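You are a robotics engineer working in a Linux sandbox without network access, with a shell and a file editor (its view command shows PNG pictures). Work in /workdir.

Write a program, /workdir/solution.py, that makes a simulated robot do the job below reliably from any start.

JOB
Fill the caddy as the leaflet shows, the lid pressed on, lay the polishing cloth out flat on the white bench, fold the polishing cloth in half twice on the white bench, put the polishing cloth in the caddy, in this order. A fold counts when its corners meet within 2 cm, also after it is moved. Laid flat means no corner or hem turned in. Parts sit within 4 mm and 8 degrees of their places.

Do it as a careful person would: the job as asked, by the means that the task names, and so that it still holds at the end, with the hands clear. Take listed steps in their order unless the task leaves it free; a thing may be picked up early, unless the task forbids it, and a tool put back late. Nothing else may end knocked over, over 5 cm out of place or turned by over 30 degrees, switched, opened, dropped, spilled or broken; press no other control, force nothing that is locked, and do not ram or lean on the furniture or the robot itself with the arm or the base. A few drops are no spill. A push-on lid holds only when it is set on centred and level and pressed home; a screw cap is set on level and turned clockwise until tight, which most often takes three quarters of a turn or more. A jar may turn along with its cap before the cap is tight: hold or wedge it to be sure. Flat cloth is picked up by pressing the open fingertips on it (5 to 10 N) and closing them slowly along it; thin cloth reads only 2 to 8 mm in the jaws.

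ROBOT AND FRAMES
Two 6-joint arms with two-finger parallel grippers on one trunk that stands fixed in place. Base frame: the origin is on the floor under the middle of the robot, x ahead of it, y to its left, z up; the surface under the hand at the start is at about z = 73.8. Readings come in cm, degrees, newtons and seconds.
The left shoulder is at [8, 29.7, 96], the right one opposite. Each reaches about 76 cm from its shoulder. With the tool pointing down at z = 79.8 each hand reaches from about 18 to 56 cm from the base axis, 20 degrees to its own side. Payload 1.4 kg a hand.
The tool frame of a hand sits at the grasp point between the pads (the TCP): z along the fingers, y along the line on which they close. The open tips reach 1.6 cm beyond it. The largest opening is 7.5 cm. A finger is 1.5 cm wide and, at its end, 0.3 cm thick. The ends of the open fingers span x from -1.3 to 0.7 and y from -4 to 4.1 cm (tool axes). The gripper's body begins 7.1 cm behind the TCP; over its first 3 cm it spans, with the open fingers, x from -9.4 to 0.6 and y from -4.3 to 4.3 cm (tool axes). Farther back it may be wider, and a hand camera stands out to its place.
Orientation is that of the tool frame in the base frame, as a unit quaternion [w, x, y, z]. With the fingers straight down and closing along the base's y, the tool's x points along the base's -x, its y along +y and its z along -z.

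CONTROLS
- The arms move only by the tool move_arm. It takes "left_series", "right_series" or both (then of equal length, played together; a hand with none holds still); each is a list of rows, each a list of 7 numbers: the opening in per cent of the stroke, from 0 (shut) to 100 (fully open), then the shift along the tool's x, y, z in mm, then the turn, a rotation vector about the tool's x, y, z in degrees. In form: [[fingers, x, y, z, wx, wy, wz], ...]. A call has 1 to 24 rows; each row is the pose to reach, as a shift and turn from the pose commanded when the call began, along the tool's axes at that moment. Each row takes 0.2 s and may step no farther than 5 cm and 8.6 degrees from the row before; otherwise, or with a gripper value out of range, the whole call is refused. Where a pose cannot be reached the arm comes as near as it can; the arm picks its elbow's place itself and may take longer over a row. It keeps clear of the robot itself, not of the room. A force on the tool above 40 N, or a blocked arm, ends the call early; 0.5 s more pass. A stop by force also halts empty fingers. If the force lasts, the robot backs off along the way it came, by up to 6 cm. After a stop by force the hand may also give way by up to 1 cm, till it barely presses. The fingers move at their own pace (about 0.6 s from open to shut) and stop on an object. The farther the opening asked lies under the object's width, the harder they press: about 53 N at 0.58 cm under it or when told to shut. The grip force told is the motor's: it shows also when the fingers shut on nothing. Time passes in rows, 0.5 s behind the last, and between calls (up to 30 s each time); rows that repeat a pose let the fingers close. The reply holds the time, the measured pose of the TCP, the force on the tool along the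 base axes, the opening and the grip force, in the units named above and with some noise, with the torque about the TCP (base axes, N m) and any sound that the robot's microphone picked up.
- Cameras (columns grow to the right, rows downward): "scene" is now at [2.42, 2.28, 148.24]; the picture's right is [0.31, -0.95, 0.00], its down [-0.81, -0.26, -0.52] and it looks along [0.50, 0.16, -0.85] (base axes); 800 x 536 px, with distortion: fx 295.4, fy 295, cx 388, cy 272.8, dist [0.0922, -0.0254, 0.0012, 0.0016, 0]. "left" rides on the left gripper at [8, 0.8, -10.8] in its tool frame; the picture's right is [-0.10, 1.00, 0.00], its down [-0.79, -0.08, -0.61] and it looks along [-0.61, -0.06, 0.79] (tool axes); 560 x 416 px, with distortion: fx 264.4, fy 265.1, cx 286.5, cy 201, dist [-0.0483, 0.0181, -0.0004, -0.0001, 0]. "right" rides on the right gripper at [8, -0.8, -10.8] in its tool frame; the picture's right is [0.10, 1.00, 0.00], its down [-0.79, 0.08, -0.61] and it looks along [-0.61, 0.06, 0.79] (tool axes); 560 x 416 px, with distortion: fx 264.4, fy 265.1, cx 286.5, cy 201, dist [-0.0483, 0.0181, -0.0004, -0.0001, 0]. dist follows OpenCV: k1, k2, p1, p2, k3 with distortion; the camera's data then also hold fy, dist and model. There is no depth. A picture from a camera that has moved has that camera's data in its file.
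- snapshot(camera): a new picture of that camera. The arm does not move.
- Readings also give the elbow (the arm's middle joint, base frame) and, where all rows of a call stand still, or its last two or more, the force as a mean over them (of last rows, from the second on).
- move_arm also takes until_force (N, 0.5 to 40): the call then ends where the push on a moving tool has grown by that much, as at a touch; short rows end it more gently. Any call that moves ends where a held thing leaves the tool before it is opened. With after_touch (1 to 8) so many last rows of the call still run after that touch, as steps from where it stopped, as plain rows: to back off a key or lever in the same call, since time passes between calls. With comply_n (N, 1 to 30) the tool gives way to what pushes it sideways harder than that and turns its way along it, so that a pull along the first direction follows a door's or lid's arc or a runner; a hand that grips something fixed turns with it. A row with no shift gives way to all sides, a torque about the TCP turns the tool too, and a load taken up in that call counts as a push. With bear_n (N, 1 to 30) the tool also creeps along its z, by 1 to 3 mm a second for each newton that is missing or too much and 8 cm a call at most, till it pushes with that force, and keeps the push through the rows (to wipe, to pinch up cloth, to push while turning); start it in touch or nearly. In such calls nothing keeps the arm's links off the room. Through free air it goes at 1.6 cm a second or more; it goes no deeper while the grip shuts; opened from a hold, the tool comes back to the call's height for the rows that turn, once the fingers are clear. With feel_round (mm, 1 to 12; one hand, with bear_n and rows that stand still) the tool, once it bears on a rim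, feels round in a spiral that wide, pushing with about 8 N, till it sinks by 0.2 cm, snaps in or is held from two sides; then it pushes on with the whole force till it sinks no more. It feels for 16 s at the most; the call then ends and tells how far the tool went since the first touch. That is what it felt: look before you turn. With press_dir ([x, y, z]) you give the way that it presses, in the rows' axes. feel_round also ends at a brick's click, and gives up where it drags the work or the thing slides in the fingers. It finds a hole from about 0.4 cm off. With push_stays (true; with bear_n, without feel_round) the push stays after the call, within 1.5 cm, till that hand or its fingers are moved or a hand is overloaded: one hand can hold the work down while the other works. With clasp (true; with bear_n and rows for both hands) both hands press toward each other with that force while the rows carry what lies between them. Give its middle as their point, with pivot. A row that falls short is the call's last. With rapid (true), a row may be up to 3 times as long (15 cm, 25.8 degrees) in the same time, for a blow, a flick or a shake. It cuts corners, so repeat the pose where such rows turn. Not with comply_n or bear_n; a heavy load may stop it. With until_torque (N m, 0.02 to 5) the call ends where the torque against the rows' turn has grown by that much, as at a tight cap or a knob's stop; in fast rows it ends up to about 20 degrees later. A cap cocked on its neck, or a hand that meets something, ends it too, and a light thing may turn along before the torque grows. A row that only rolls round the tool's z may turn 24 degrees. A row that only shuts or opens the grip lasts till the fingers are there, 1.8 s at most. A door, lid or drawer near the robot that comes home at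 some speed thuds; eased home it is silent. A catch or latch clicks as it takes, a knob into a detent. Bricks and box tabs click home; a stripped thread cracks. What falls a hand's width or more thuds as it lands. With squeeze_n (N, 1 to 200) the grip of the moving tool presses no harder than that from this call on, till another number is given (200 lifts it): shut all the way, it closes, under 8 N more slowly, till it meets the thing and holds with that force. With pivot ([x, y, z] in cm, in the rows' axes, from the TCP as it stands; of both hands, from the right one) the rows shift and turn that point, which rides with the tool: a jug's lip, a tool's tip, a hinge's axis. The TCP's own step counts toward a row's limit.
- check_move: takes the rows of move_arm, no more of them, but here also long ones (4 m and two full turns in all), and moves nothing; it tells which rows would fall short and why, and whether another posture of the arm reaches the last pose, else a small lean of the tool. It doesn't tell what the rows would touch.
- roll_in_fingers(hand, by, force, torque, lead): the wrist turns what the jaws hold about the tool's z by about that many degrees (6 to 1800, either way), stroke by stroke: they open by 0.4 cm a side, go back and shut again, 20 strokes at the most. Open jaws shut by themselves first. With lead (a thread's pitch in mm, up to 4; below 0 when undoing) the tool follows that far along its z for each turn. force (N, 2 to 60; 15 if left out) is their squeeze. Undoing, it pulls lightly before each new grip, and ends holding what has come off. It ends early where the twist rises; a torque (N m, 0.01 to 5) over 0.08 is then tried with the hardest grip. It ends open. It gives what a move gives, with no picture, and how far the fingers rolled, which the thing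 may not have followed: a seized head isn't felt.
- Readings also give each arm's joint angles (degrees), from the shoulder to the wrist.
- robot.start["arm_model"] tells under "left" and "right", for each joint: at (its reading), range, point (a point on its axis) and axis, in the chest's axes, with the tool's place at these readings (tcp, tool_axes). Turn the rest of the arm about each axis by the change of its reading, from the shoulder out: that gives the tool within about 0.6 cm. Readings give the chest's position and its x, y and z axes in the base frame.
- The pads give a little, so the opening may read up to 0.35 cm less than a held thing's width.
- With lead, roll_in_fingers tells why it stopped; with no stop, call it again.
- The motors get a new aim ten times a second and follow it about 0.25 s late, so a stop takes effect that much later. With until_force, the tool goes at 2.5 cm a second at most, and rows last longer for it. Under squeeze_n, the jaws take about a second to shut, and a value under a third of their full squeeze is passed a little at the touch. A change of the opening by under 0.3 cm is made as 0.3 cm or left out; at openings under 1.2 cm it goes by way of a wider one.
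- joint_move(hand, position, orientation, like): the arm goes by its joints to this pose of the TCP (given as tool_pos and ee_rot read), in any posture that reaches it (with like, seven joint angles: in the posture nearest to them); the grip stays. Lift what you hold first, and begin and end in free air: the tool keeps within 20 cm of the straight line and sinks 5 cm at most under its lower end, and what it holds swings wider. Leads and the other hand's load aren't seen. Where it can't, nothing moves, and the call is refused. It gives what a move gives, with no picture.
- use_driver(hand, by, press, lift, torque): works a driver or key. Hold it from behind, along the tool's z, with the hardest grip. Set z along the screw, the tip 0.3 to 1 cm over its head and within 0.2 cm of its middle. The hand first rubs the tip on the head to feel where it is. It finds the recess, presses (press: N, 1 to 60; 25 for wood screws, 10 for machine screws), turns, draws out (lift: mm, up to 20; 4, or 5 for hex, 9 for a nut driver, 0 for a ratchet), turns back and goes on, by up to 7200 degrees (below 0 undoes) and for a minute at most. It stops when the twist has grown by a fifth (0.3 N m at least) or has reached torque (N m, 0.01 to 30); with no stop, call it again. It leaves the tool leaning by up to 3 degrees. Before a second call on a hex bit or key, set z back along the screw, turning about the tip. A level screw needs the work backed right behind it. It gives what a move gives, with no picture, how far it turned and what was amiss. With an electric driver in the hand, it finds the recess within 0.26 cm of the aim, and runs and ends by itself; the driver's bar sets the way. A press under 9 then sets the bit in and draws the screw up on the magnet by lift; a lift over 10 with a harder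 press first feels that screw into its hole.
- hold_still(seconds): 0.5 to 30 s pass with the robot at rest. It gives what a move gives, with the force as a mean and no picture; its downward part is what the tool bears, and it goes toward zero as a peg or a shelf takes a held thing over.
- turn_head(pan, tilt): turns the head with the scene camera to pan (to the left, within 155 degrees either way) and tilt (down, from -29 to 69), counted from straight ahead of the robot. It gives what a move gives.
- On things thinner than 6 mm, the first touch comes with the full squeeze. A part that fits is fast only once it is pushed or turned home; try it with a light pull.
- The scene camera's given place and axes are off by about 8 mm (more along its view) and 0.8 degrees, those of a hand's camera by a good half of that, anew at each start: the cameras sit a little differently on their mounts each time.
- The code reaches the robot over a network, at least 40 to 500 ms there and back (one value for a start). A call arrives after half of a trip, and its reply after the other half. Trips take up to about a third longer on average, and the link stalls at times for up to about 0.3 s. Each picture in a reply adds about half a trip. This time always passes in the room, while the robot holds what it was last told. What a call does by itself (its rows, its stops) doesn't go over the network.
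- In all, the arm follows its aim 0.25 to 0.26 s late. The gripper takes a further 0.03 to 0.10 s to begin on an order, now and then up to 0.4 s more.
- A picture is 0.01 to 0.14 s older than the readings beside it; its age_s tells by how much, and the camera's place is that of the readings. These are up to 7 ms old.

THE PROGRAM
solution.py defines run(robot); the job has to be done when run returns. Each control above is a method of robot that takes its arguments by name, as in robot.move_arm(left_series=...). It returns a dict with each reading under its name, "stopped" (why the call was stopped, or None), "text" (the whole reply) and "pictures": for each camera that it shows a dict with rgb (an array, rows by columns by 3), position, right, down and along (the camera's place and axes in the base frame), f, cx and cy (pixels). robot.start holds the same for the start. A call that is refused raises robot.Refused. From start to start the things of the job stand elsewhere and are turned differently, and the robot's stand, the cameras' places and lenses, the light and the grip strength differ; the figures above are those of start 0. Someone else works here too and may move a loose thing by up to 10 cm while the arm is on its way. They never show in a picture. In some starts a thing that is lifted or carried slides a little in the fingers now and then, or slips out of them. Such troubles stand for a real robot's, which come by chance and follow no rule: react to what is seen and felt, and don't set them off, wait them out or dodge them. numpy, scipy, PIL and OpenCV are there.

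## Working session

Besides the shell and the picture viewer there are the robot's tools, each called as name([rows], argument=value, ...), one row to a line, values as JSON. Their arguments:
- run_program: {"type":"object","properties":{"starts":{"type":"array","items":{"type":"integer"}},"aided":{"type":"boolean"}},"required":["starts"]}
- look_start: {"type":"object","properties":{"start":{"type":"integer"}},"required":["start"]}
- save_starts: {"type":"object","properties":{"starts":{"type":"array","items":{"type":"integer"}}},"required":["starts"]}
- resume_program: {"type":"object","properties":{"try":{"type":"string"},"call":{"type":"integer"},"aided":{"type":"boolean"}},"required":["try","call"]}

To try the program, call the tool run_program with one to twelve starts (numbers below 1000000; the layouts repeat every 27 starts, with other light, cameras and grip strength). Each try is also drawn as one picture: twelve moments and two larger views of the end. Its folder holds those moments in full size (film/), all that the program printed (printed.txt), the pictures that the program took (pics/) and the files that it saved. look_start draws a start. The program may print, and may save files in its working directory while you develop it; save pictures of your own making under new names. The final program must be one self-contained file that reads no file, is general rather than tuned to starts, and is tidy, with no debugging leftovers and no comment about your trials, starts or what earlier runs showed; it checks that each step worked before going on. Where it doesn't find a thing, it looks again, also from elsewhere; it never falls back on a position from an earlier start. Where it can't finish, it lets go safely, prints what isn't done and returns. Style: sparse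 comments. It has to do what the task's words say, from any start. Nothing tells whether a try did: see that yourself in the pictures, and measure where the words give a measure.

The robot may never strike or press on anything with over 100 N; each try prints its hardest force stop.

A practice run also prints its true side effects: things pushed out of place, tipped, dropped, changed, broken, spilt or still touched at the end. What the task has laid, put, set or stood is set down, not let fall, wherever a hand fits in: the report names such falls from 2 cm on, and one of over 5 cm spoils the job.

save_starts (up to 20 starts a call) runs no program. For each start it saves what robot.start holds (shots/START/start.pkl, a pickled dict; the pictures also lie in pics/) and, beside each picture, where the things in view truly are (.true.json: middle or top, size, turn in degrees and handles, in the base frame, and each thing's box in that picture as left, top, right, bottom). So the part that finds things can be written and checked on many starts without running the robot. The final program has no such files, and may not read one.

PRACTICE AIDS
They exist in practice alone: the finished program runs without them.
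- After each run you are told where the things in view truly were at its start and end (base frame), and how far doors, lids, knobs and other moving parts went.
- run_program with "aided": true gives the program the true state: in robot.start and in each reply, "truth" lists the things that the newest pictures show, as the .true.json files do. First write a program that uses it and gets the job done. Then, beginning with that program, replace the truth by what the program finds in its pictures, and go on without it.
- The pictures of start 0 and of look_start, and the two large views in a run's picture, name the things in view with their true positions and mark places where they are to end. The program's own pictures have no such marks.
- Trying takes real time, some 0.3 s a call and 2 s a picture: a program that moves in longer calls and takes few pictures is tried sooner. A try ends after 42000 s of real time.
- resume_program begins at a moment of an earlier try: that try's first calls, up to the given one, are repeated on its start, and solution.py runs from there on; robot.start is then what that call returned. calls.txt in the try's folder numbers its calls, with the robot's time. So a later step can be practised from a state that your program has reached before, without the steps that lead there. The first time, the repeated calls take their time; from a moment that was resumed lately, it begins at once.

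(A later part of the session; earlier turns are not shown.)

```bash
cd /workdir/dev && cat cloth.py
```

```text
# ---------------------------------------------------------------- laying out and folding

TURNED_IN = 1.4
MEET = 1.8
HANG = {1: 46.0, 2: 37.0}
Pinch = namedtuple("Pinch", "aside short low bank bite force half lift thick")
TIP = Pinch(aside=1.0, short=1.5, low=1.4, bank=0, bite=2.9, force=5, half=1.1, lift=0.6, thick=9)
HEM = Pinch(aside=3.3, short=1.0, low=1.9, bank=BANK, bite=3.0, force=6.5, half=1.4, lift=0.5, thick=0.55)
SINGLE = Sweep(start=11.8, end=2.8, aside=2.8, bite=1.8, bank=36, short=1.35, low=2.1, thickness=0.1, dislike=(0.8, 0, 2.5))
RAISED = SINGLE._replace(start=9.5, dislike=(0.3, 0, 0.7))
DOUBLE = Sweep(start=11.5, end=3.2, aside=3.2, bite=2.1, bank=42, short=2.0, low=2.3, thickness=0.245, dislike=(0.3, 0, 1.8), width=FOLDED)
STACK = DOUBLE._replace(end=2.5, aside=0.0, bite=2.5, bank=45, short=4.7, low=3.0, thickness=0.395, dislike=(3, 0, 1.8), pointed=True)
SKEW = 1.5
ARC = ((16, 8), (10.5, 7.7), (5.5, 5), (1.8, 1.7), (0, 0))
SWING = ((90, 1.6), (75, 1.8), (60, 1.8), (45, 1.8), (30, 1.7), (15, 1.2), (0, 0))
RAISE = ((-0.5, 0, 45), (1, 6, 25), (5, 15, 0), (5, 26, 0))
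TRAIL = ((18, 26, 0), (18.7, 16, 0), (11.5, 12, 10), (4, 5.5, 30), (0, 0, 45))


class Misfold(Trouble):
    """The cloth has to be laid out and folded anew."""


def first_fold(grip, corner, mate, tow, skew=0.0):
    """Up and back, which tows the far hem into reach, and then over onto that hem.

    A slight skew leaves the lower layer the length that it needs to go round the second crease."""
    lift = [grip.holding(corner, *step) for step in ((1.2, 5, 22), (10.4 - tow, 14, 15))]
    mate = mate.swung(skew, mate.at(CLOTH_SIDE / 2, CLOTH_SIDE / 2))
    return lift + [grip.holding(mate, back, rise, 3) for back, rise in ARC]


def second_fold(grip, corner, mate):
    """The loose corners go low round the middle of the loose hems, so that the first crease is never bent on edge."""
    far = grip.aside > FOLDED / 2
    mate = mate.shifted(mate.along * (-0.4 if far else 0.3) + mate.inward * 0.4)
    pivot, way_round = mate.at(FOLDED * far, FOLDED), mate.spin * (-1 if far else 1)
    lifted = grip.holding(corner, 0.3, 0.6, grip.bank)
    swing = [grip.holding(mate.swung(way_round * angle, pivot), 0.3 * rise, rise, 40) for angle, rise in SWING]
    return [lifted, moved((lifted + swing[0]) / 2, UP * 2.5)] + swing


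def stowing(grip, corner, place):
    """The folded cloth is hung up by its four corners and trailed into the tray."""
    return [grip.holding(corner, *step) for step in RAISE] + [grip.holding(place, *step) for step in TRAIL]


class Folder(Pincher):
    def __init__(self, robot):
        super().__init__(robot)
        self.released, self.sides, self.fumbled, self.stale, self.onward = [], [], [], 0, UP

    # Seeing

    def overview(self):
        view = self.look()
        for name in ("caddy", "stand"):
            if name not in self.world.on or self.observe(view, name, 0.6) < 0.35:
                self.track(view, name)
        return view

    def see_cloth(self):
        """The cloth's outline on the bench, from the head."""
        zone = self.bench @ pose(p=[-12, 0, 0.1])
        self.park(watch=plane_grid(zone @ pose(p=[0, 16, 0]), (22, 30), 4).reshape(-1, 3))
        pan, tilt = self.state["head pan, tilt"]
        for turn in (0, 15, -15):
            if turn:
                self.read(self.robot.turn_head(pan=pan + turn, tilt=tilt))
            view = self.overview()
            bare = np.ones_like(view.clear)
            outline = Outline(view, zone, (27, 49), bare)
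            if outline.area > 30:
                self.heap = heap_points(view, self.bench, bare)
                dbg("cloth", self, outline, self.sides)
                return outline
        raise Trouble("the cloth wasn't found")

    def close_look(self, hand, point):
        view = self.look(hand)
        for name in ("caddy", "stand"):
            if name in self.world.on and self.in_sight(view, name) > 0.7:
                self.observe(view, name, 0.65)
        outline = Outline(view, pose(self.bench[:3, :3], self.grounded(point) + UP * 0.15), (20, 20), ~self.cover(view, "bench"))
        dbg("close", self, view, outline)
        return outline

    def grounded(self, point):
        return np.r_[point[:2], self.world.level]

    def past_tray(self, points):
        """How far points lie outside the caddy's tray."""
        return np.abs(apply(inv(self.world.place("caddy")), points) - TRAY_MIDDLE)[..., :2].max(-1) - TRAY_HALF

    def crowding(self, points):
        """How badly cloth at these points would lie."""
        inside = apply(inv(self.bench), points)[:, 0].min() + BENCH_HALF[0]
        return (max(0, 4.5 - self.distance(points + UP, ["cloth"]).min()) / 1.5) ** 2 + max(0, 2.5 - inside) ** 2

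    def find_site(self):
        """Where to lay the cloth so that it can be folded, even if it comes to lie a little off; x is the way from the robot."""
        def rough(T):
            total = self.crowding(apply(T, square)) + (heading(T[:3, 0]) / 70) ** 2
            for hand in HANDS:
                corners = apply(T, np.array([[-1, SIDE[hand], 0], [1, SIDE[hand], 0]]) * 13.5)
                far = norm((corners - arm_root(hand)) * LEVEL)
                wall = BENCH_HALF[1] - apply(inv(self.bench), corners)[:, 1]
                total += (np.maximum([(far - 50) / 9, (far - 66) / 1.5, (28 - far) / 4, (16 - wall) / 5], 0) ** 2).sum()
            return total

        def misses(T):
            near = zip(HANDS, square_hems(T, CLOTH_SIDE)[3])
            return sum(min([12] + [cost for cost, *_ in self.grips_on(SINGLE._replace(hand=hand), corner, lambda grip: [grip.holding(corner, 1, 9, 20)])])
                       for hand, corner in near)

        square = plane_grid(pose(), [CLOTH_SIDE / 2] * 2, CLOTH_SIDE / 10).reshape(-1, 3)
        spots = plane_grid(pose(p=[-11, 19, 0]), (8, 12), 2).reshape(-1, 3)
        sites = [self.bench @ pose(rot_z(turn), spot) for spot in spots for turn in range(-30, 111, 10)]
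        best = (np.inf,)
        for cost, site in sorted(zip(map(rough, sites), sites), key=by_score)[:200]:
            for share, shift, turn in ((0.5, 0, 0), (0.3, -2.5, -6), (0.3, -2.5, 6), (0.2, 3, 0)):
                cost += share * misses(site @ pose(rot_z(turn), [shift, -turn / 3, 0])) if cost < best[0] else 0
            cost += min(self.plan_first(square_hems(site, CLOTH_SIDE))[0] / 2, 25) if cost + 1 < best[0] else 1
            best = min(best, (cost, site), key=by_score)
        dbg("site", self, *best)
        return best[1]

    # Laying out

    def take(self, stances, find, inward, grip):
        """Pinches the cloth where a close look shows it to be. Gives the stances used."""
        hands, used, deeper = list(stances), {}, 0.0
        for hand in hands:
            self.hover(hand, stances[hand], grip.bite + MARGIN)
        for _ in range(3):
            for hand in hands:
                used[hand] = find(hand, self.close_look(hand, stances[hand][:3]))
                if used[hand] is None:
                    raise Slip("the cloth wasn't where it had been seen")
            self.pinch({hand: moved(used[hand], inward * deeper) for hand in hands}, inward, grip)
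            if not all(map(self.has_cloth, hands)):
                grip = grip._replace(force=grip.force + 2, half=0.7 * grip.half, lift=0.5 * grip.lift)
                deeper += 0.6
            hands = [hand for hand in hands if not self.has_cloth(hand) or self.gap(hand) > grip.thick]
            for hand in hands:
                self.carry({hand: [moved(used[hand], UP * 0.8)]}, 1.0)
                self.jaws(hand, grip.bite + MARGIN)
                self.carry({hand: [drawn_back(used[hand])]})
            for hand in HANDS:
                self.sync(hand)
            if not hands:
                return used
        raise Slip("the cloth wasn't gripped")

    def take_tip(self, hand, stance, tip):
        def find(_, outline):
            point = outline.tip(tip.point, tip.inward)
            if point is not None:
                return moved(stance, (point - tip.point) * LEVEL)
            return stance if outline.share(stance[:3] + BALL) > 0.3 or self.past_tray(tip.point) < 2 else None

        stance = banked(stance, 4 * left_of(toward(stance[3])) @ tip.inward)
        self.take({hand: stance}, find, tip.inward, TIP)

    def take_hem(self, ways, corners):
        def find(hand, outline):
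            found = outline.corner(corners[hand])
            dbg("corner", self, outline, corners[hand], found)
            return found and gone_along(ways[hand][0], corners[hand], found)

        self.take({hand: way[0] for hand, way in ways.items()}, find, corners["left"].inward, HEM)

    def tip_stances(self, tips):
        """For pinching tips of the cloth. Two hands close across the line between them."""
        between, stances = np.mean([tip.point for tip in tips.values()], 0), {}
        for hand, tip in tips.items():
            along = unit(between - tip.point) if len(tips) == 2 else tip.inward
            bite = tip.inward * 0.8 + along * 0.9 if tip.square > 0.3 and len(tips) == 2 else tip.inward * 1.7
            point = self.grounded(tip.point + bite)
            stances[hand] = stance_at(point + UP * CADDY_FLOOR * (self.past_tray(point) < 0), heading(along))
        return stances

    def lift_ways(self, starts, middle):
        """Ways from these stances up to over the site, and down again there."""
        between = np.mean([start[:3] for start in starts.values()], 0)
        turn = wrap(heading(self.site[:3, 1]) - heading(starts["left"][:3] - between)) if len(starts) == 2 else 0.0
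        stages = ((between, 0, 0), (0.5 * (between + middle), 20, 0.3),
                  (self.site[:3, 3], HANG[len(starts)], 1), (self.site[:3, 3], 1, 1))
        return {hand: [stance_at(self.grounded(at) + UP * height + rot_z(share * turn) @ (start[:3] - between), start[3] + share * turn)
                       for at, height, share in stages] for hand, start in starts.items()}

    def hem_ways(self, outline, corners):
        """For lifting the cloth by a hem, clear of any corner that is turned in."""
        starts = {}
        for hand, corner in corners.items():
            point = corner.at(max(HEM.aside, 1.4 * outline.lack(corner) + 2.2), (HEM.bite - MARGIN) / 2)
            starts[hand] = stance_at(self.grounded(point), heading(corner.along), bank=4 * corner.spin)
        return self.choose(self.lift_ways(starts, outline.points.mean(0)), 24, flip=0.5)

    def best_hold(self, outline, luck):
        """What to lift the cloth by: best of all a straight, smooth hem, else tips."""
        tips = [tip for tip in outline.vertices() if apply(inv(self.bench), tip.point + tip.inward * 1.9)[0] > 0.5 - BENCH_HALF[0]]
        worth, middle = {}, outline.points.mean(0)
        for tip in tips:
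            before = [square for point, square in self.released if norm((point - tip.point) * LEVEL) < 7]
            tip.square = max([tip.square] + [0.6 * square for square in before])
            worth[tip] = min(tip.square, 0.6) - (0.3 + 0.4 * self.stale) * bool(before) + luck()
        holds = [(worth[tip] - 0.6, {hand: tip}) for tip in tips for hand in HANDS]
        for a, b in itertools.permutations(tips, 2):
            span, bulge = norm(a.point - b.point) / CLOTH_SIDE, outline.bulge(a, b)
            hem = min(span, 1) * (0.5 + min(max(a.square, b.square), 0.6)) / (1 + (bulge / 1.5) ** 2)
            if span > 0.4:
                holds.append((worth[a] + worth[b] + (hem if span < 1.07 else -1.0), {"left": a, "right": b}))
        hems = outline.hems() if outline.area > 0.7 * CLOTH_SIDE ** 2 and self.stale % 3 < 2 else []
        for a, b in hems:
            lacks = outline.lack(a), outline.lack(b)
            if 0.92 < norm(a.point - b.point) / CLOTH_SIDE < 1.07 and outline.stray(a, b) < 1.0 and max(lacks) < 3.6:
                value = 4.2 - outline.ruffle(a, b) / min(outline.ruffle(*ends) for ends in hems) - 0.12 * sum(lacks) + luck()
                holds += [(value, dict(zip(HANDS, ends))) for ends in ((a, b), (b, a))]
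        best = (-np.inf, None, None)
        for value, hold in sorted(holds, key=lambda entry: -entry[0]):
            if value > best[0]:
                if isinstance(hold.get("left"), Corner):
                    cost, ways = self.hem_ways(outline, hold)
                else:
                    cost, ways = self.choose(self.lift_ways(self.tip_stances(hold), middle), 80, flip=0.5)
                dbg("hold", self, value, cost, hold)
                if value - 0.25 * cost > best[0]:
                    best = (value - 0.25 * cost, hold, ways)
        if best[1] is None:
            raise Trouble("no hand reaches the cloth")
        return best[1:]

    def span(self):
        return norm(self.stance["left"][:3] - self.stance["right"][:3])

    def stretch(self):
        """Moves the hands apart till the cloth holds them back."""
        def spans():
            return self.span(), norm(self.tips("left") - self.tips("right"))

        def widen(by):
            self.carry({hand: [moved(self.stance[hand], self.site[:3, 1] * SIDE[hand] * by / 2)] for hand in HANDS})

        asked, got = spans()
        while asked - got < 1.7 and got < 41 and all(map(self.has_cloth, HANDS)):
            widen(1.6)
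            asked, got = spans()
        dbg("stretch", self, asked, got)
        widen(got + 0.7 - asked)

    def plan_trail(self, turns, runs, half, grip, ending):
        """The best way to lower the hanging cloth while drawing it along, so that it trails out flat.

        Gives the ways, which go on as the ending says, and the corner that will lie behind each hand."""
        hands = [hand for hand in HANDS if self.has_cloth(hand)]
        across, trials = self.site[:3, 1], []
        drop = HANG[len(hands)] - 10
        for turn, aside, run, drag in itertools.product(turns, (0, 3, -3, 6, -6), runs, (12, 8, 4)):
            way = rot_z(turn) @ self.site[:3, 0]
            middle = self.site[:3, 3] + way * run + across * aside
            strip = plane_grid(pose(rot_z(heading(way)), middle), half, 1)
            cost = self.crowding(strip.reshape(-1, 3)) + max(0, 2 - self.distance(strip[0] - way * drag + UP, ["cloth"]).min())
            cost += (aside / 4) ** 2 + (3 * run / np.ptp(runs)) ** 2 - 2 * abs(way @ across) - drag / 2
            trials.append((cost, way, middle - way * half[0], drag))
        best = (np.inf,)
        for cost, way, hem, drag in sorted(trials, key=by_score):
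            if cost + 3 < best[0]:
                ways, corners = {}, {}
                for hand in hands:
                    out = across * SIDE[hand] * (len(hands) - 1)
                    corners[hand] = Corner(hem + out * half[1], -out, way)
                    azimuth, tilt = self.stance[hand][3:5]
                    azimuth += wrap(heading(way) + 90 - azimuth, 180)
                    ways[hand] = [stance_at(corners[hand].at(grip.aside, x, drop + z), azimuth, tilt) for x, z in ((-drag, 2), (4, -2.7))]
< truncated lines 278-475 >
...er hand's stance)."""
        best = (np.inf,)
        for (corner, mate), hand in itertools.product(sum(facing(hems), []), HANDS):
            if abs(corner.along @ side) < 0.7:
                continue
            grip = DOUBLE._replace(hand=hand, aside=FOLDED - 3.6 if corner.along @ side > 0 else DOUBLE.aside)
            for cost, grip, balls in self.grips_on(grip, corner, lambda grip: second_fold(grip, corner, mate)):
                cost += 12 * (corner.inward @ onward < -0.5)
                if cost + 0.3 < best[0]:
                    extra, pin = self.plan_pin(OTHER[hand], corner.at(FOLDED / 2, 17), corner, balls)
                    best = min(best, (cost + extra, grip, corner, mate, pin), key=by_score)
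        return best

    def tray_corners(self, spin):
        caddy = self.world.place("caddy")
        middle = pose(caddy[:3, :3], self.grounded(apply(caddy, TRAY_MIDDLE)))
        return [corner for corner in sum(square_hems(middle, FOLDED), ()) if corner.spin == spin]

    def plan_stow(self, loose):
        """Gives (cost, grip, corner, which of the tray's corners it goes to, the other hand's stance)."""
        best = (np.inf,)
        for corner, hand in itertools.product((loose, loose.turned()), HANDS):
            for cost, grip, balls in self.grips_on(STACK._replace(hand=hand), corner):
                if cost + 0.3 < best[0]:
                    extra, pin = self.plan_pin(OTHER[hand], corner.at(FOLDED / 2, 12), corner, balls)
                    for index, place in enumerate(self.tray_corners(corner.spin) if cost + extra < best[0] else []):
                        strain = self.strain(hand, stowing(grip, corner, place), 0)[0]
                        best = min(best, (cost + extra + strain, grip, corner, index, pin), key=by_score)
        return best

    def plan_shove(self, loose):
        """How to push and turn the folded cloth so that it can be stowed. Gives (cost, ways, turn)."""
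        start, trials = self.grounded(loose.at(FOLDED / 2, FOLDED / 2)), []
        root = min(map(arm_root, HANDS), key=lambda root: norm(root - self.world.place("caddy")[:3, 3]))
        rim = np.array([toward(angle) for angle in range(0, 360, 20)]) * 0.65 * FOLDED
        for spot, hand, extra in itertools.product(plane_grid(pose(p=start), (12, 12), 4).reshape(-1, 3), HANDS, (0, 25, -25, 50, -50)):
            turn = wrap(heading(spot - root) + extra - heading(loose.diagonal))
            ahead = heading((start + spot) / 2 - arm_root(hand))
            for tilt in (0, 15, 30):
                way = np.linspace(stance_at(start, ahead - turn / 2, tilt), stance_at(spot, ahead + turn / 2, tilt), 5)
                if not any(self.reach(hand, stance)[1] for stance in way[[0, -1]]):
                    cost = self.crowding(spot + rim) + norm(spot - start) / 15 + abs(turn) / 90 + (abs(extra) + tilt) / 50
                    trials.append((cost + max(0, norm((spot - root) * LEVEL) - 54) / 3, hand, way, turn))
                    break
        best = (np.inf,)
        for count, (cost, hand, way, turn) in enumerate(sorted(trials, key=by_score)[:80]):
            if cost + count / 5 < best[0] and self.strain(hand, way, 1)[0] < 3:
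                stows = [self.plan_stow(loose.swung(turn + error, start).shifted(way[-1, :3] - start))[0] for error in (-8, 8)]
                best = min(best, (cost + min(stows) + min(np.ptp(np.minimum(stows, 99)), 6) / 2, {hand: way}, turn), key=by_score)
        return best

    # Folding and stowing

    def find_corner(self, grip, corner):
        outline = self.close_look(grip.hand, corner.point)
        found = outline.corner(corner, grip.width)
        dbg("corner", self, outline, corner, found)
        return found

    def take_layers(self, grip, corner):
        """Sweeps a hem till all its layers are in the jaws. Gives the corner as it was seen."""
        hand = grip.hand
        for bank, press, least in ((15, 3.5, 0.9), (22, 3, 0.7), (10, 4.5, 0.4), (18, 2, 0)):
            found = self.find_corner(grip, corner)
            if not found or norm(found.point - corner.point) > 6.5:
                raise Slip("the cloth wasn't where it had been seen")
            corner = found
            self.sweep(grip, corner, bank, press / (2 if grip.pointed else 1), least)
            if self.has_cloth(hand) and grip.thickness < self.gap(hand) < grip.thickness + 0.4:
                return corner
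            self.carry({hand: [moved(self.stance[hand], UP)]})
            self.let_go([hand], -corner.inward)
            self.sync(hand)
            self.carry({hand: [drawn_back(grip.watching(corner))]})
        self.fumbled = [hand]
        raise Blocked("the cloth's hem wasn't gripped")

    def take_pinned(self, grip, corner, pin):
        other = OTHER[grip.hand]
        self.hover(grip.hand, grip.watching(corner), WIDE)
        self.hover(other, pin, WIDE)
        self.touch(other, pin, 4)
        try:
            return self.take_layers(grip, corner)
        finally:
            self.carry({other: [moved(pin, UP * 6 + corner.inward * 3)]})

    def take_both(self, holds, pin):
        """The first hand takes its corner and lifts it, which raises the hem for the second."""
        first, second = map(list, holds)
        first[1] = self.take_pinned(*first[:2], pin)
        self.lead({first[0].hand: [first[0].holding(first[1], 0, 1, first[0].bank), first[0].holding(first[1], 1.2, 5, 22)]})
        for hand in HANDS:
            self.sync(hand)
        self.carry({second[0].hand: [drawn_back(second[0].watching(second[1]))]}, free=True)
        second[1] = self.take_layers(*second[:2])
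        return first, second

    def lead(self, ways, step=1.2):
        self.carry({hand: [self.eased(hand, stance) for stance in way] for hand, way in ways.items()}, step, free=True)
        if not all(map(self.has_cloth, ways)):
            raise Slip("the cloth has slipped")

    def close_fold(self, hands, mate):
        self.lead({hand: [self.stance[hand]] for hand in hands})
        dbg("tell", self, "down", hands[0], mate)
        self.let_go(hands, -mate.inward, 6.5 - max(0, self.stance[hands[0]][5] * mate.spin) / 20)
        dbg("tell", self, "off", hands[0], mate)
        self.sides.append(-mate.inward)

    def fold_once(self, outline):
        cost, *plan = self.plan_first(outline.hems())
        dbg("fold", self, cost, plan)
        if np.isinf(cost):
            raise Blocked("the cloth lies badly for folding")
        holds, pin, tow, self.onward = plan
        skew = SKEW * np.sign(left_of(holds[0][1].inward) @ self.onward)
        holds = self.take_both(holds, pin)
        span = self.span()
        for stage in (slice(1), slice(1, 4), slice(4, 5), slice(5, 6), slice(6, 7)):
            if stage.stop > 4:
                holds = [(grip, corner, self.find_corner(grip, mate) or mate) for grip, corner, mate in holds]
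            ways = {hold[0].hand: np.array(first_fold(*hold, tow, skew)[stage]) for hold in holds}
            between = ways["left"][:, :3] - ways["right"][:, :3]
            for hand, way in ways.items():
                way[:, :3] += SIDE[hand] * (unit(between) * span - between) / 2
            self.lead(ways)
            for hand in HANDS:
                self.sync(hand)
        self.close_fold(list(ways), holds[0][2])

    def corners_apart(self, loose):
        """How far the folded cloth's four corners lie apart, by a look along each of their hems."""
        widths = []
        for corner in (loose, loose.turned()):
            eyes = [(cost + height / 6, corner.at(run, -0.5, height))
                    for (run, cost), height in itertools.product(((-11, 0), (-6, 0.7), (8, 3), (16, 3.5)), (17, 21))]
            hand = self.vantage(HANDS, eyes, corner.at(1, 1))
            widths.append(stagger(self.look(hand), corner) if hand else np.nan)
            dbg("apart", self, corner, widths[-1])
        return 0.95 * norm(np.nan_to_num(widths, nan=1.0))

    def helping_view(self, hand, corner, places):
        """A look along a corner's side by the hand that is free, from one of these places; or None."""
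        eyes = [(aside / 6 + abs(far) / 12 + height / 8 - 2, corner.at(aside, far, height)) for aside, far, height in itertools.product(*places)]
        return self.vantage([OTHER[hand]], eyes, corner.at(1, 1, 1), [self.q[hand]]) and self.look(OTHER[hand])

    def lay_over(self, grip, corner, mate):
        """Swings the held hem onto its mate, once the other hand has seen where their loose corners are."""
        hand, far, shift = grip.hand, grip.aside > FOLDED / 2, np.zeros(3)
        held, loose = (Corner(end.at(FOLDED, 0), -end.along, end.inward) if far else end for end in (corner, mate))
        self.lead({hand: second_fold(grip, corner, mate)[:1]})
        self.sync(hand)
        dbg("tell", self, "lift", hand, corner)
        view = self.helping_view(hand, held, ((0, 5, 10), (22, 28, 34), (14, 19)))
        if view:
            extra = overhang(view, self.tool(hand), held.along) + held.along * min(grip.aside, FOLDED - grip.aside) - UP
            shift += np.nan_to_num(0.5 * extra[2] * loose.inward - 0.75 * (extra @ held.along + 0.2) * loose.along)
            dbg("side", self, view, hand, held, True, extra)
        view = self.helping_view(hand, loose, ((0, 2), (-12, -6, 0, 6), (18, 23)))
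        if view:
            places = plane_grid(pose(p=loose.at(0.5, 0.5, 0.5)), (4, 4), 0.1)
            extra = utmost(places[cloth_at(view, places)], -loose.along - 0.6 * loose.inward) - loose.point
            shift += np.nan_to_num(0.5 * (extra @ loose.along - 0.4) * loose.along)
            dbg("side", self, view, hand, loose, False, extra)
        ways = {hand: second_fold(grip, corner, mate.shifted(shift * 2 / max(norm(shift), 2)))[1:]}
        self.make_way(ways)
        self.lead(ways, 1.0)

    def fold_again(self, outline):
        cost, *plan = self.plan_second(outline.hems(), self.sides[0], self.onward)
        dbg("fold", self, cost, plan)
        if cost > 9 and self.slide_strip(outline, cost):
            return
        if cost > 30:
            raise Blocked("the cloth lies badly for folding")
        grip, corner, mate, pin = plan
        self.make_way({grip.hand: [grip.watching(mate)]})
        self.hover(grip.hand, grip.watching(mate), WIDE)
        mate = self.find_corner(grip, mate)
        if not mate:
            raise Slip("the cloth wasn't where it had been seen")
        self.lay_over(grip, self.take_pinned(grip, corner, pin), mate)
        self.close_fold([grip.hand], mate)

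    def stow(self, outline, leeway):
        """Takes the folded cloth a step toward the tray while its corners meet. Gives whether it lies well there."""
        loose = max(outline.hem(self.sides[0]), key=lambda corner: corner.point @ self.sides[1])
        self.sides[:] = -loose.inward, -loose.along
        past = self.past_tray(outline.points)
        if past.min() < 0:
            if past.max() > 1.5 or self.corners_apart(loose.shifted(UP * CADDY_FLOOR)) > MEET + leeway:
                raise Misfold("the cloth doesn't lie neatly in the caddy")
            return True
        cost, *plan = self.plan_stow(loose)
        dbg("fold", self, cost, plan)
        if cost > 5:
            better, *shove = self.plan_shove(loose)
            dbg("lay", self, better, shove and shove[0])
            if better + 1 < cost:
                ways, turn = shove
                self.shove(ways)
                self.sides[:] = [rot_z(turn) @ side for side in self.sides]
                return False
        if np.isinf(cost):
            raise Blocked("the folded cloth can't be brought to the caddy")
        if self.corners_apart(loose) > MEET + leeway + 0.2:
            raise Misfold("the cloth's corners don't meet")
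        grip, corner, index, pin = plan
        corner = self.take_pinned(grip, corner, pin)
        for stage in (slice(1), slice(1, len(RAISE))):
            way = stowing(grip, corner, self.tray_corners(corner.spin)[index])
            self.lead({grip.hand: way[stage]})
            self.sync(grip.hand)
            dbg("tell", self, "lift", grip.hand, corner)
            self.make_way({grip.hand: way})
        self.overview()
        place = self.tray_corners(corner.spin)[index]
        ways = {grip.hand: stowing(grip, corner, place)[len(RAISE):]}
        self.settle(ways)
        self.lead(ways, 1.0)
        dbg("tell", self, "down", grip.hand, place)
        self.let_go([grip.hand], -place.diagonal)
        dbg("tell", self, "off", grip.hand, place)
        self.sides[:] = -place.inward, -place.along
        return False

    def put_down(self):
        """After a mishap: lowers what the hands hold of the cloth onto the bench."""
        hands = [hand for hand in HANDS if self.has_cloth(hand)]
        if hands:
            self.carry({hand: [np.r_[self.grounded(self.stance[hand]) + UP * 1.5, self.stance[hand][3:]]] for hand in hands})
            self.let_go(hands, np.zeros(3))

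    def lay_flat(self, outline, anew):
        """Lifts and lays the cloth till it lies flat with no corner or hem turned in. Gives its outline."""
        self.site = self.find_site()
        area, dice = 0.0, np.random.default_rng(0)
        for lays in range(30):
            try:
                if outline.flaw([]) < 1 + 0.03 * lays and (lays or not anew):
                    outline = self.tidy(outline)
                    if outline.flaw([]) < 1.2 + 0.03 * lays and all(outline.lack(corner) < TURNED_IN for corner, _ in outline.hems()):
                        return outline
                self.stale, area = (self.stale + 1) * (abs(outline.area - area) < 40), outline.area
                self.spread(outline, lambda: dice.normal(0, 0.03 + 0.06 * self.stale))
            except Slip as slip:
                dbg("slip", self, slip)
                self.put_down()
            outline = self.see_cloth()
        raise Trouble("the cloth doesn't lie flat")

    def pack_cloth(self):
        """Takes the cloth on, step by step, from whatever state it is seen in."""
        sides, blocked, misfolds = self.sides, 0, 0
        for _ in range(60):
            outline, astray = self.see_cloth(), blocked > 1
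            while sides and (astray or outline.flaw(sides) > 2.4):
                sides.pop()
            try:
                if not sides:
                    self.fold_once(self.lay_flat(outline, astray))
                elif len(sides) == 1:
                    self.fold_again(outline)
                elif self.stow(outline, min(0.06 * misfolds, 0.3)):
                    return
                blocked = 0
            except Misfold as misfold:
                dbg("slip", self, misfold)
                misfolds += 1
                sides.clear()
            except Slip as slip:
                dbg("slip", self, slip)
                blocked = blocked % 2 + isinstance(slip, Blocked)
                self.put_down()
        raise Trouble("the cloth isn't folded")
```

```bash
cd /workdir/dev && sed -n 276,477p cloth.py
```

```text
                    azimuth += wrap(heading(way) + 90 - azimuth, 180)
                    ways[hand] = [stance_at(corners[hand].at(grip.aside, x, drop + z), azimuth, tilt) for x, z in ((-drag, 2), (4, -2.7))]
                    ways[hand] += ending(corners[hand], azimuth)
                strain, ways = self.choose(ways, 24 if grip.bank else 80, pinching=False)
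                best = min(best, (cost + strain, ways, corners), key=by_score)
        if np.isinf(best[0]):
            raise Slip("there is no way to lay the cloth")
        dbg("lay", self, *best[:2])
        return best[1:]

    def settle(self, ways):
        """Goes to the start of the ways and lets the hanging cloth swing out."""
        self.carry({hand: way[:1] for hand, way in ways.items()}, 1.2, free=True)
        self.read(self.robot.hold_still(seconds=2.5))

    def onto(self, corner, grip, azimuth, course):
        """The way on which a held hem comes down onto a corner, with the fingers pointing ever more toward the cloth."""
        azimuth += wrap(heading(corner.inward) + 90 - azimuth, 180)
        bank = grip.bank * np.sign(left_of(toward(azimuth)) @ corner.inward)
        return [stance_at(corner.at(grip.aside, grip.short + back, grip.low + z), azimuth, bank=bank * share) for back, z, share in course]

    def lay(self, hands, turns, grip):
        def ending(corner, azimuth):
            return self.onto(Corner(corner.at(0, length), corner.along, -corner.inward), grip, azimuth, ((6, 3.5, 0.7), (0, 0, 1)))

        length = HANG[len(hands)] - 7
        width = self.span() + 2 * grip.aside if len(hands) == 2 else 12.0
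        ways, corners = self.plan_trail(turns, range(-6, 9, 3), (length / 2, width / 2), grip, ending)
        self.settle(ways)
        self.carry({hand: way[1:] for hand, way in ways.items()})
        self.let_go(hands, corners[hands[0]].inward)
        return {hand: way[-1, :3] for hand, way in ways.items()}

    def spread(self, outline, luck):
        """Lifts the cloth by one or two tips and lays it down again, more open and with its other side up."""
        hold, ways = self.best_hold(outline, luck)
        by_hem = isinstance(hold.get("left"), Corner)
        squares = {hand: 0.6 if by_hem else tip.square for hand, tip in hold.items()}
        self.released = [(tip.point, 0.0) for tip in hold.values()]
        if by_hem:
            self.take_hem(ways, hold)
        for hand in [] if by_hem else sorted(hold, key=lambda hand: -squares[hand]):
            self.take_tip(hand, ways[hand][0], hold[hand])
        self.carry({hand: way[1:3] for hand, way in ways.items()})
        if len(hold) == 2:
            self.stretch()
        hands = [hand for hand in hold if self.has_cloth(hand)]
        if not hands:
            raise Slip("the cloth has slipped")
        self.park([hand for hand in hold if hand not in hands])
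        if len(hands) == 2 and outline.area > 0.45 * CLOTH_SIDE ** 2:
            a, b = hold["left"].point, hold["right"].point
            behind = (outline.points.mean(0) - a) @ left_of(a - b) > 0
            ends = self.lay(hands, [180 * behind], HEM if by_hem else TIP)
        else:
            ends = self.lay(hands, range(0, 360, 180 if len(hands) == 2 else 30), TIP)
        self.released = [(ends[hand], squares[hand]) for hand in hands]

    def skim(self, hand, stance, outward):
        """Opens the jaws on the cloth: one finger pins it, while the other skims outward over it."""
        self.touch(hand, stance, 6)
        self.play({hand: [(self.pushing(hand, self.reach(hand, moved(self.stance[hand], outward * 0.6 * gap))[0], -UP * 6), gap)
                          for gap in np.linspace(self.grip[hand], STROKE, 12)[1:]]})
        self.stance[hand] = moved(stance, outward * 0.6 * STROKE)
        self.carry({hand: [moved(self.stance[hand], UP * 4), drawn_back(stance)]})

    def smooth(self, corner, lack):
        """Looks closely at a corner and strokes it open if need be."""
        start = stance_at(self.grounded(corner.point + corner.diagonal * 5), heading(corner.diagonal) + 90)
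        cost, ways = min((self.choose({hand: [start]}, 28, flip=0.5) for hand in HANDS), key=by_score)
        dbg("lay", self, cost, ways)
        if not ways:
            return
        (hand, (start,)), = ways.items()
        start[5] = -3 * np.sign(left_of(toward(start[3])) @ corner.diagonal)
        outward = np.sign(start[5]) * left_of(toward(start[3]))
        self.make_way(ways)
        self.hover(hand, start, 0.5)
        for run, aside in ((min(2.4 * lack + 2, 8.5), 0), (5, 0.5), (4.5, -0.5)) if lack > TURNED_IN else ((4.5, 0),):
            outline = self.close_look(hand, corner.point)
            found = outline.corner(corner) or corner
            dbg("corner", self, outline, corner, found); dbg("lack", self, float(outline.lack(found)))
            if not 0.7 < outline.lack(found) < lack + 2:
                break
            start[:3] = self.grounded(found.at(0.7 + aside, 0.7 - aside) - outward * (run - 1))
            self.skim(hand, start, outward)
            self.jaws(hand, 0.5)

    def shove(self, ways):
        """Presses the open fingers on the cloth and slides it along."""
        self.make_way(ways)
        rows, pushes = {}, {}
        for hand, way in ways.items():
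            self.hover(hand, way[0], STROKE)
        for hand, way in ways.items():
            self.touch(hand, way[0], 4)
            rise, run = UP * (self.tips(hand)[2] - way[0, 2]), way[-1, :3] - way[0, :3]
            rows[hand] = [(self.reach(hand, moved(stance, rise))[0], STROKE) for stance in np.linspace(way[0], way[-1], 36)]
            pushes[hand], self.stance[hand] = 3 * run / max(norm(run), 3) - 4 * UP, way[-1]
        self.follow(rows, False, pushes)
        dbg("shoved", self, [self.tips(hand) - way[-1, :3] for hand, way in ways.items()])
        self.carry({hand: [drawn_back(way[-1])] for hand, way in ways.items()})

    def slide(self, start, goal, spots):
        """Slides the cloth to another pose, with the hands on a spot and its mirror image. Gives whether they could."""
        trials = [{hand: np.linspace(*[stance_at(self.grounded(apply(T, [x, y * SIDE[hand], 0])), heading(T[:3, 0])) for T in (start, goal)], 3)
                   for hand in HANDS} for x, y in spots]
        cost, ways = min((self.choose(trial, 80, flip=2) for trial in trials), key=by_score)
        dbg("lay", self, cost, ways); dbg("align", self, float(heading(start[:3, 0]) - heading(goal[:3, 0])), start[:2, 3] - goal[:2, 3])
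        if ways:
            self.shove(ways)
        return bool(ways)

    def slide_to_site(self, outline):
        """Draws the spread cloth onto the site by its leading side, if it is easier to fold there. Gives its outline."""
        hems, site = outline.hems(), self.site
        if self.plan_first(hems)[0] < self.plan_first(square_hems(site, CLOTH_SIDE))[0] + 2.5:
            return outline
        turn = wrap(heading(hems[0][0].along) - heading(site[:3, 0]), 90)
        start = pose(rot_z(turn) @ site[:3, :3], outline.quad().mean(0))
        lead = np.clip(4 * (inv(start) @ site)[0, 3], -9, 9)
        return self.see_cloth() if self.slide(start, site, [(lead, 9.5), (0.85 * lead, 8)]) else outline

    def slide_strip(self, outline, cost):
        """Slides the once folded cloth to where the second fold has most leeway. Gives whether it did."""
        def rate(T):
            return self.crowding(apply(T, rim)) + self.plan_second(hems_of(apply(T, quad)), T[:3, 0], self.onward)[0]

        start = pose(rot_z(heading(-outline.hem(self.sides[0])[0].inward)), outline.quad().mean(0))
        quad, rim = apply(inv(start), outline.quad()), apply(inv(start), outline.points[::8])
        moves = list(itertools.product((-3, 0, 3, 6), range(-9, 10, 3), (-12, 0, 12)))
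        goals = [start @ pose(rot_z(turn), [x, y, 0]) for x, y, turn in moves]
        costs = np.minimum([rate(goal) for goal in goals], 30)
        best = np.argmin(costs + ndimage.uniform_filter(costs.reshape(4, 7, 3)).ravel() + norm(np.divide(moves, (5, 5, 12))))
        return costs[best] < min(cost, 30) - 4 and self.slide(start, goals[best], [(0, 9)])

    def tidy(self, outline):
        outline = self.slide_to_site(outline)
        blunt = [corner for corner, _ in outline.hems() if outline.lack(corner) > 0.45]
        for corner in blunt:
            self.smooth(corner, outline.lack(corner))
        return self.see_cloth() if blunt else outline

    # Planning the folds

    def grips_on(self, grip, corner, onward=lambda grip: []):
        """The tilts at which a hand can sweep a hem and go on, as (cost, grip, the arm's balls on the way)."""
        for cost, tilt in zip(grip.dislike, (0, 12, 24)):
            grip = grip._replace(tilt=tilt)
            course = grip.course(corner)
            strain, balls = self.strain(grip.hand, course + onward(grip), len(course))
            if balls:
                yield cost + strain + max(0, 40 * self.wedging(grip, corner) - tilt) / 5, grip, balls

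    def plan_pin(self, hand, point, corner, balls):
        """How a hand holds the cloth down while the other sweeps a hem. Gives (cost, stance)."""
        cost, ways = self.choose({hand: [stance_at(point + UP * 0.2, heading(-corner.inward), 24)]}, 80, flip=2, passing=balls[:6])
        return cost, ways and ways[hand][0]

    def plan_hem(self, holds, onward):
        """How the hands take a hem by its corners, one after the other. Gives (cost, the holds with their grips, the pin)."""
        def options(grip, hand, corner, *more):
            return [(cost, (grip, corner, *more), balls)
                    for cost, grip, balls in self.grips_on(grip._replace(hand=hand), corner, lambda grip: onward(grip, corner, *more))]

        def pins(hand, corner, *_):
            for tilt in (12, 24, 36):
                stance = SINGLE._replace(hand=hand, tilt=tilt).stance(corner, 2, 6, 0, 0)
                cost, balls = self.strain(hand, [stance], 1)
                if balls:
                    yield cost + tilt / 100, stance, balls[0]

        best = (np.inf,)
        for first, second in (holds, holds[::-1]):
            firsts = options(SINGLE, *first)
            seconds = firsts and options(RAISED, *second)
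            pinned = seconds and list(pins(*second))
            for a, b, pin in itertools.product(firsts, seconds, pinned):
                cost = a[0] + b[0] + pin[0] + 3 * (first[0] in self.fumbled)
                if cost < best[0]:
                    cost += self.clash(min(map(apart, a[2][:6] + a[2][6:7] * 6 + a[2][6:], [pin[2]] * 6 + b[2])))
                    best = min(best, (cost, [a[1], b[1]], pin[1]), key=by_score)
        return best

    def plan_first(self, hems):
        """Gives (cost, each hand's grip with its corner and that one's mate, the pin, how far to tow, the second fold's way)."""
        best = (np.inf,)
        for pairs, tow in itertools.product(facing(hems), (16, 12, 8, 3)):
            holds = [(hand, corner, mate.shifted(mate.inward * (tow - 1))) for hand, (corner, mate) in zip(HANDS, pairs)]
            strip = np.array([holds[0][2].at(0, FOLDED), holds[1][2].at(0, FOLDED), holds[1][2].point, holds[0][2].point])
            cost = self.crowding(np.linspace(strip, np.roll(strip, 1, 0), 8).reshape(-1, 3))
            strain, *plan = self.plan_hem(holds, lambda *hold: first_fold(*hold, tow)) if cost + 1 < best[0] else [np.inf]
            if cost + strain + 0.5 < best[0]:
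                later, *second = self.plan_second(hems_of(strip), pairs[0][0].inward)
                onward = second[1].inward if second else pairs[0][0].along
                best = min(best, (cost + strain + min(later, 30), *plan, tow, onward), key=by_score)
        return best

    def plan_second(self, hems, side, onward=UP):
        """Gives (cost, grip, corner, its mate, the other hand's stance)."""
        best = (np.inf,)
        for (corner, mate), hand in itertools.product(sum(facing(hems), []), HANDS):
```

```bash
cd /workdir/dev && cat t82.py t83.py; cat view.py
```

```text
# collect the check views with truth
from lib import *
import lib
S=[]
for n in sys.argv[1:]:
  for d in sorted(glob.glob(f'/workdir/runs/{n}_start*')):
    ks=[k for k,r in enumerate(replies(d)) if 'apart' in r[2] and r[0]=='snapshot' and r[1]['camera']!='scene']
    for k in ks:
        if d.endswith('135_start218') and k>1270: break
        s=replies(d)[k][2]['apart'];v=get_view(d,k);name,kw,r=replies(d)[k];p=dict(r['pictures'][kw['camera']]);p['rgb']=v.rgb
        S.append(dict(id='%s:%d'%(d[-3:],k),k=k,d=d,pic=p,T=v.T,white=v.white,clear=v.clear,hand=v.hand,**s))
    lib._R.clear()
pickle.dump(S,open('/workdir/dev/V.pkl','wb'));print(len(S))
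from lib import *
import lib
np.set_printoptions(precision=1,suppress=True,linewidth=220)
S=pickle.load(open('/workdir/dev/V.pkl','rb'))
for s in S:
    v=s['v']=View(s['pic']);v.T,v.white,v.clear,v.hand=s['T'],s['white'],s['clear'],s['hand'];c=s['C']=Corner(*s['c']);s['L']=(s['P']-c.point)@np.array([c.along,c.inward,UP]).T;s['tray']=c.point[2]-s['level']>.4
pairs=[(a,b) for a,b in zip(S,S[1:]) if a['d']==b['d'] and norm(a['C'].point-b['C'].point)<1e-6]
def crop(s,dots=1):
    run,off=np.meshgrid(np.arange(-2.5,7,.05),np.arange(-2,7,.05),indexing='ij');v,c=s['v'],s['C']
    im=sample(v.rgb,v.project(c.at(run[...,None],off[...,None],.5)));im=np.uint8(np.clip(im*(225/np.percentile(im[...,0],85)),0,255))
    for p in s['P'] if dots else []:
        q=v.at_height(v.project(p),c.point[2]+.5)-c.point;cv2.circle(im,(int((q@c.inward+2)*20),int((q@c.along+2.5)*20)),2,(0,0,255),-1)
    return label(im[::-1].copy(),'%s %.1f'%(s['id'],np.ptp(s['L'][:,1])))
if __name__=='__main__':
    Q=[p for p in pairs if p[0]['tray']==int(sys.argv[1])];print(len(Q));montage([crop(s) for p in Q[int(sys.argv[2]):int(sys.argv[3])] for s in p],8,scale=1)


# ---------------------------------------------------------------- pictures

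class View:
    """A picture with its camera; T takes camera axes to the frame in use."""

    def __init__(self, picture):
        self.rgb = np.asarray(picture["rgb"])
        self.height, self.width = self.rgb.shape[:2]
        self.focal = np.array([picture["f"], picture.get("fy", picture["f"])])
        self.centre = np.array([picture["cx"], picture["cy"]])
        self.dist = np.asarray(picture.get("dist", np.zeros(5)), float)
        u, _, vt = np.linalg.svd(np.column_stack([picture[k] for k in ("right", "down", "along")]))
        self.told = pose(u @ vt, picture["position"])
        self.T = self.told.copy()
        self.clear = np.ones((self.height, self.width), bool)
        self.smooth = cv2.GaussianBlur(self.rgb.astype(np.float32), (0, 0), 0.6)

    def pixels(self, local):
        xy = local[..., :2] / np.maximum(local[..., 2:], 0.05)
        x, y = xy[..., 0], xy[..., 1]
        k1, k2, p1, p2, k3 = self.dist
        r2 = np.minimum(x * x + y * y, 2.6)
        bent = xy * (1 + r2 * (k1 + r2 * (k2 + r2 * k3)))[..., None]
        x, y = np.clip(x, -2, 2), np.clip(y, -2, 2)
        bent += np.stack([2 * p1 * x * y + p2 * (r2 + 2 * x * x), p1 * (r2 + 2 * y * y) + 2 * p2 * x * y], -1)
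        return bent * self.focal + self.centre

    def project(self, points):
        return self.pixels(apply(inv(self.T), points))

    def rays(self, px):
        K = np.array([[self.focal[0], 0, self.centre[0]], [0, self.focal[1], self.centre[1]], [0, 0, 1]])
        px = np.asarray(px, float)
        xy = cv2.undistortPoints(px.reshape(-1, 1, 2), K, self.dist).reshape(px.shape)
        return np.concatenate([xy, np.ones_like(xy[..., :1])], -1) @ self.T[:3, :3].T

    def at_height(self, px, z):
        d = self.rays(px)
        return self.T[:3, 3] + d * ((z - self.T[2, 3]) / np.minimum(d[..., 2:], -1e-3))

    def shows(self, px):
        c = np.round(px).astype(int)
        inside = (c[..., 0] > 2) & (c[..., 0] < self.width - 3) & (c[..., 1] > 2) & (c[..., 1] < self.height - 3)
        return inside & self.clear[np.clip(c[..., 1], 0, self.height - 1), np.clip(c[..., 0], 0, self.width - 1)]

    def hull(self, local, margin=0):
        """Mask of the convex body whose points are given in camera axes."""
        mask = np.zeros((self.height, self.width), np.uint8)
        local = local[local[:, 2] > 0.5]
        if len(local) > 2:
            rim = cv2.convexHull(np.round(np.clip(self.pixels(local), -9000, 9000)).astype(np.int32))
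            cv2.fillConvexPoly(mask, rim, 1)
            if margin:
                cv2.polylines(mask, [rim], True, int(margin > 0), 2 * abs(int(margin)))
        return mask > 0


def sample(image, px):
    px = np.asarray(px, np.float32)
    flat = px.reshape(len(px), -1, 2)
    out = cv2.remap(image, flat, None, cv2.INTER_LINEAR, borderMode=cv2.BORDER_REPLICATE)
    return out.reshape(px.shape[:-1] + image.shape[2:])
```

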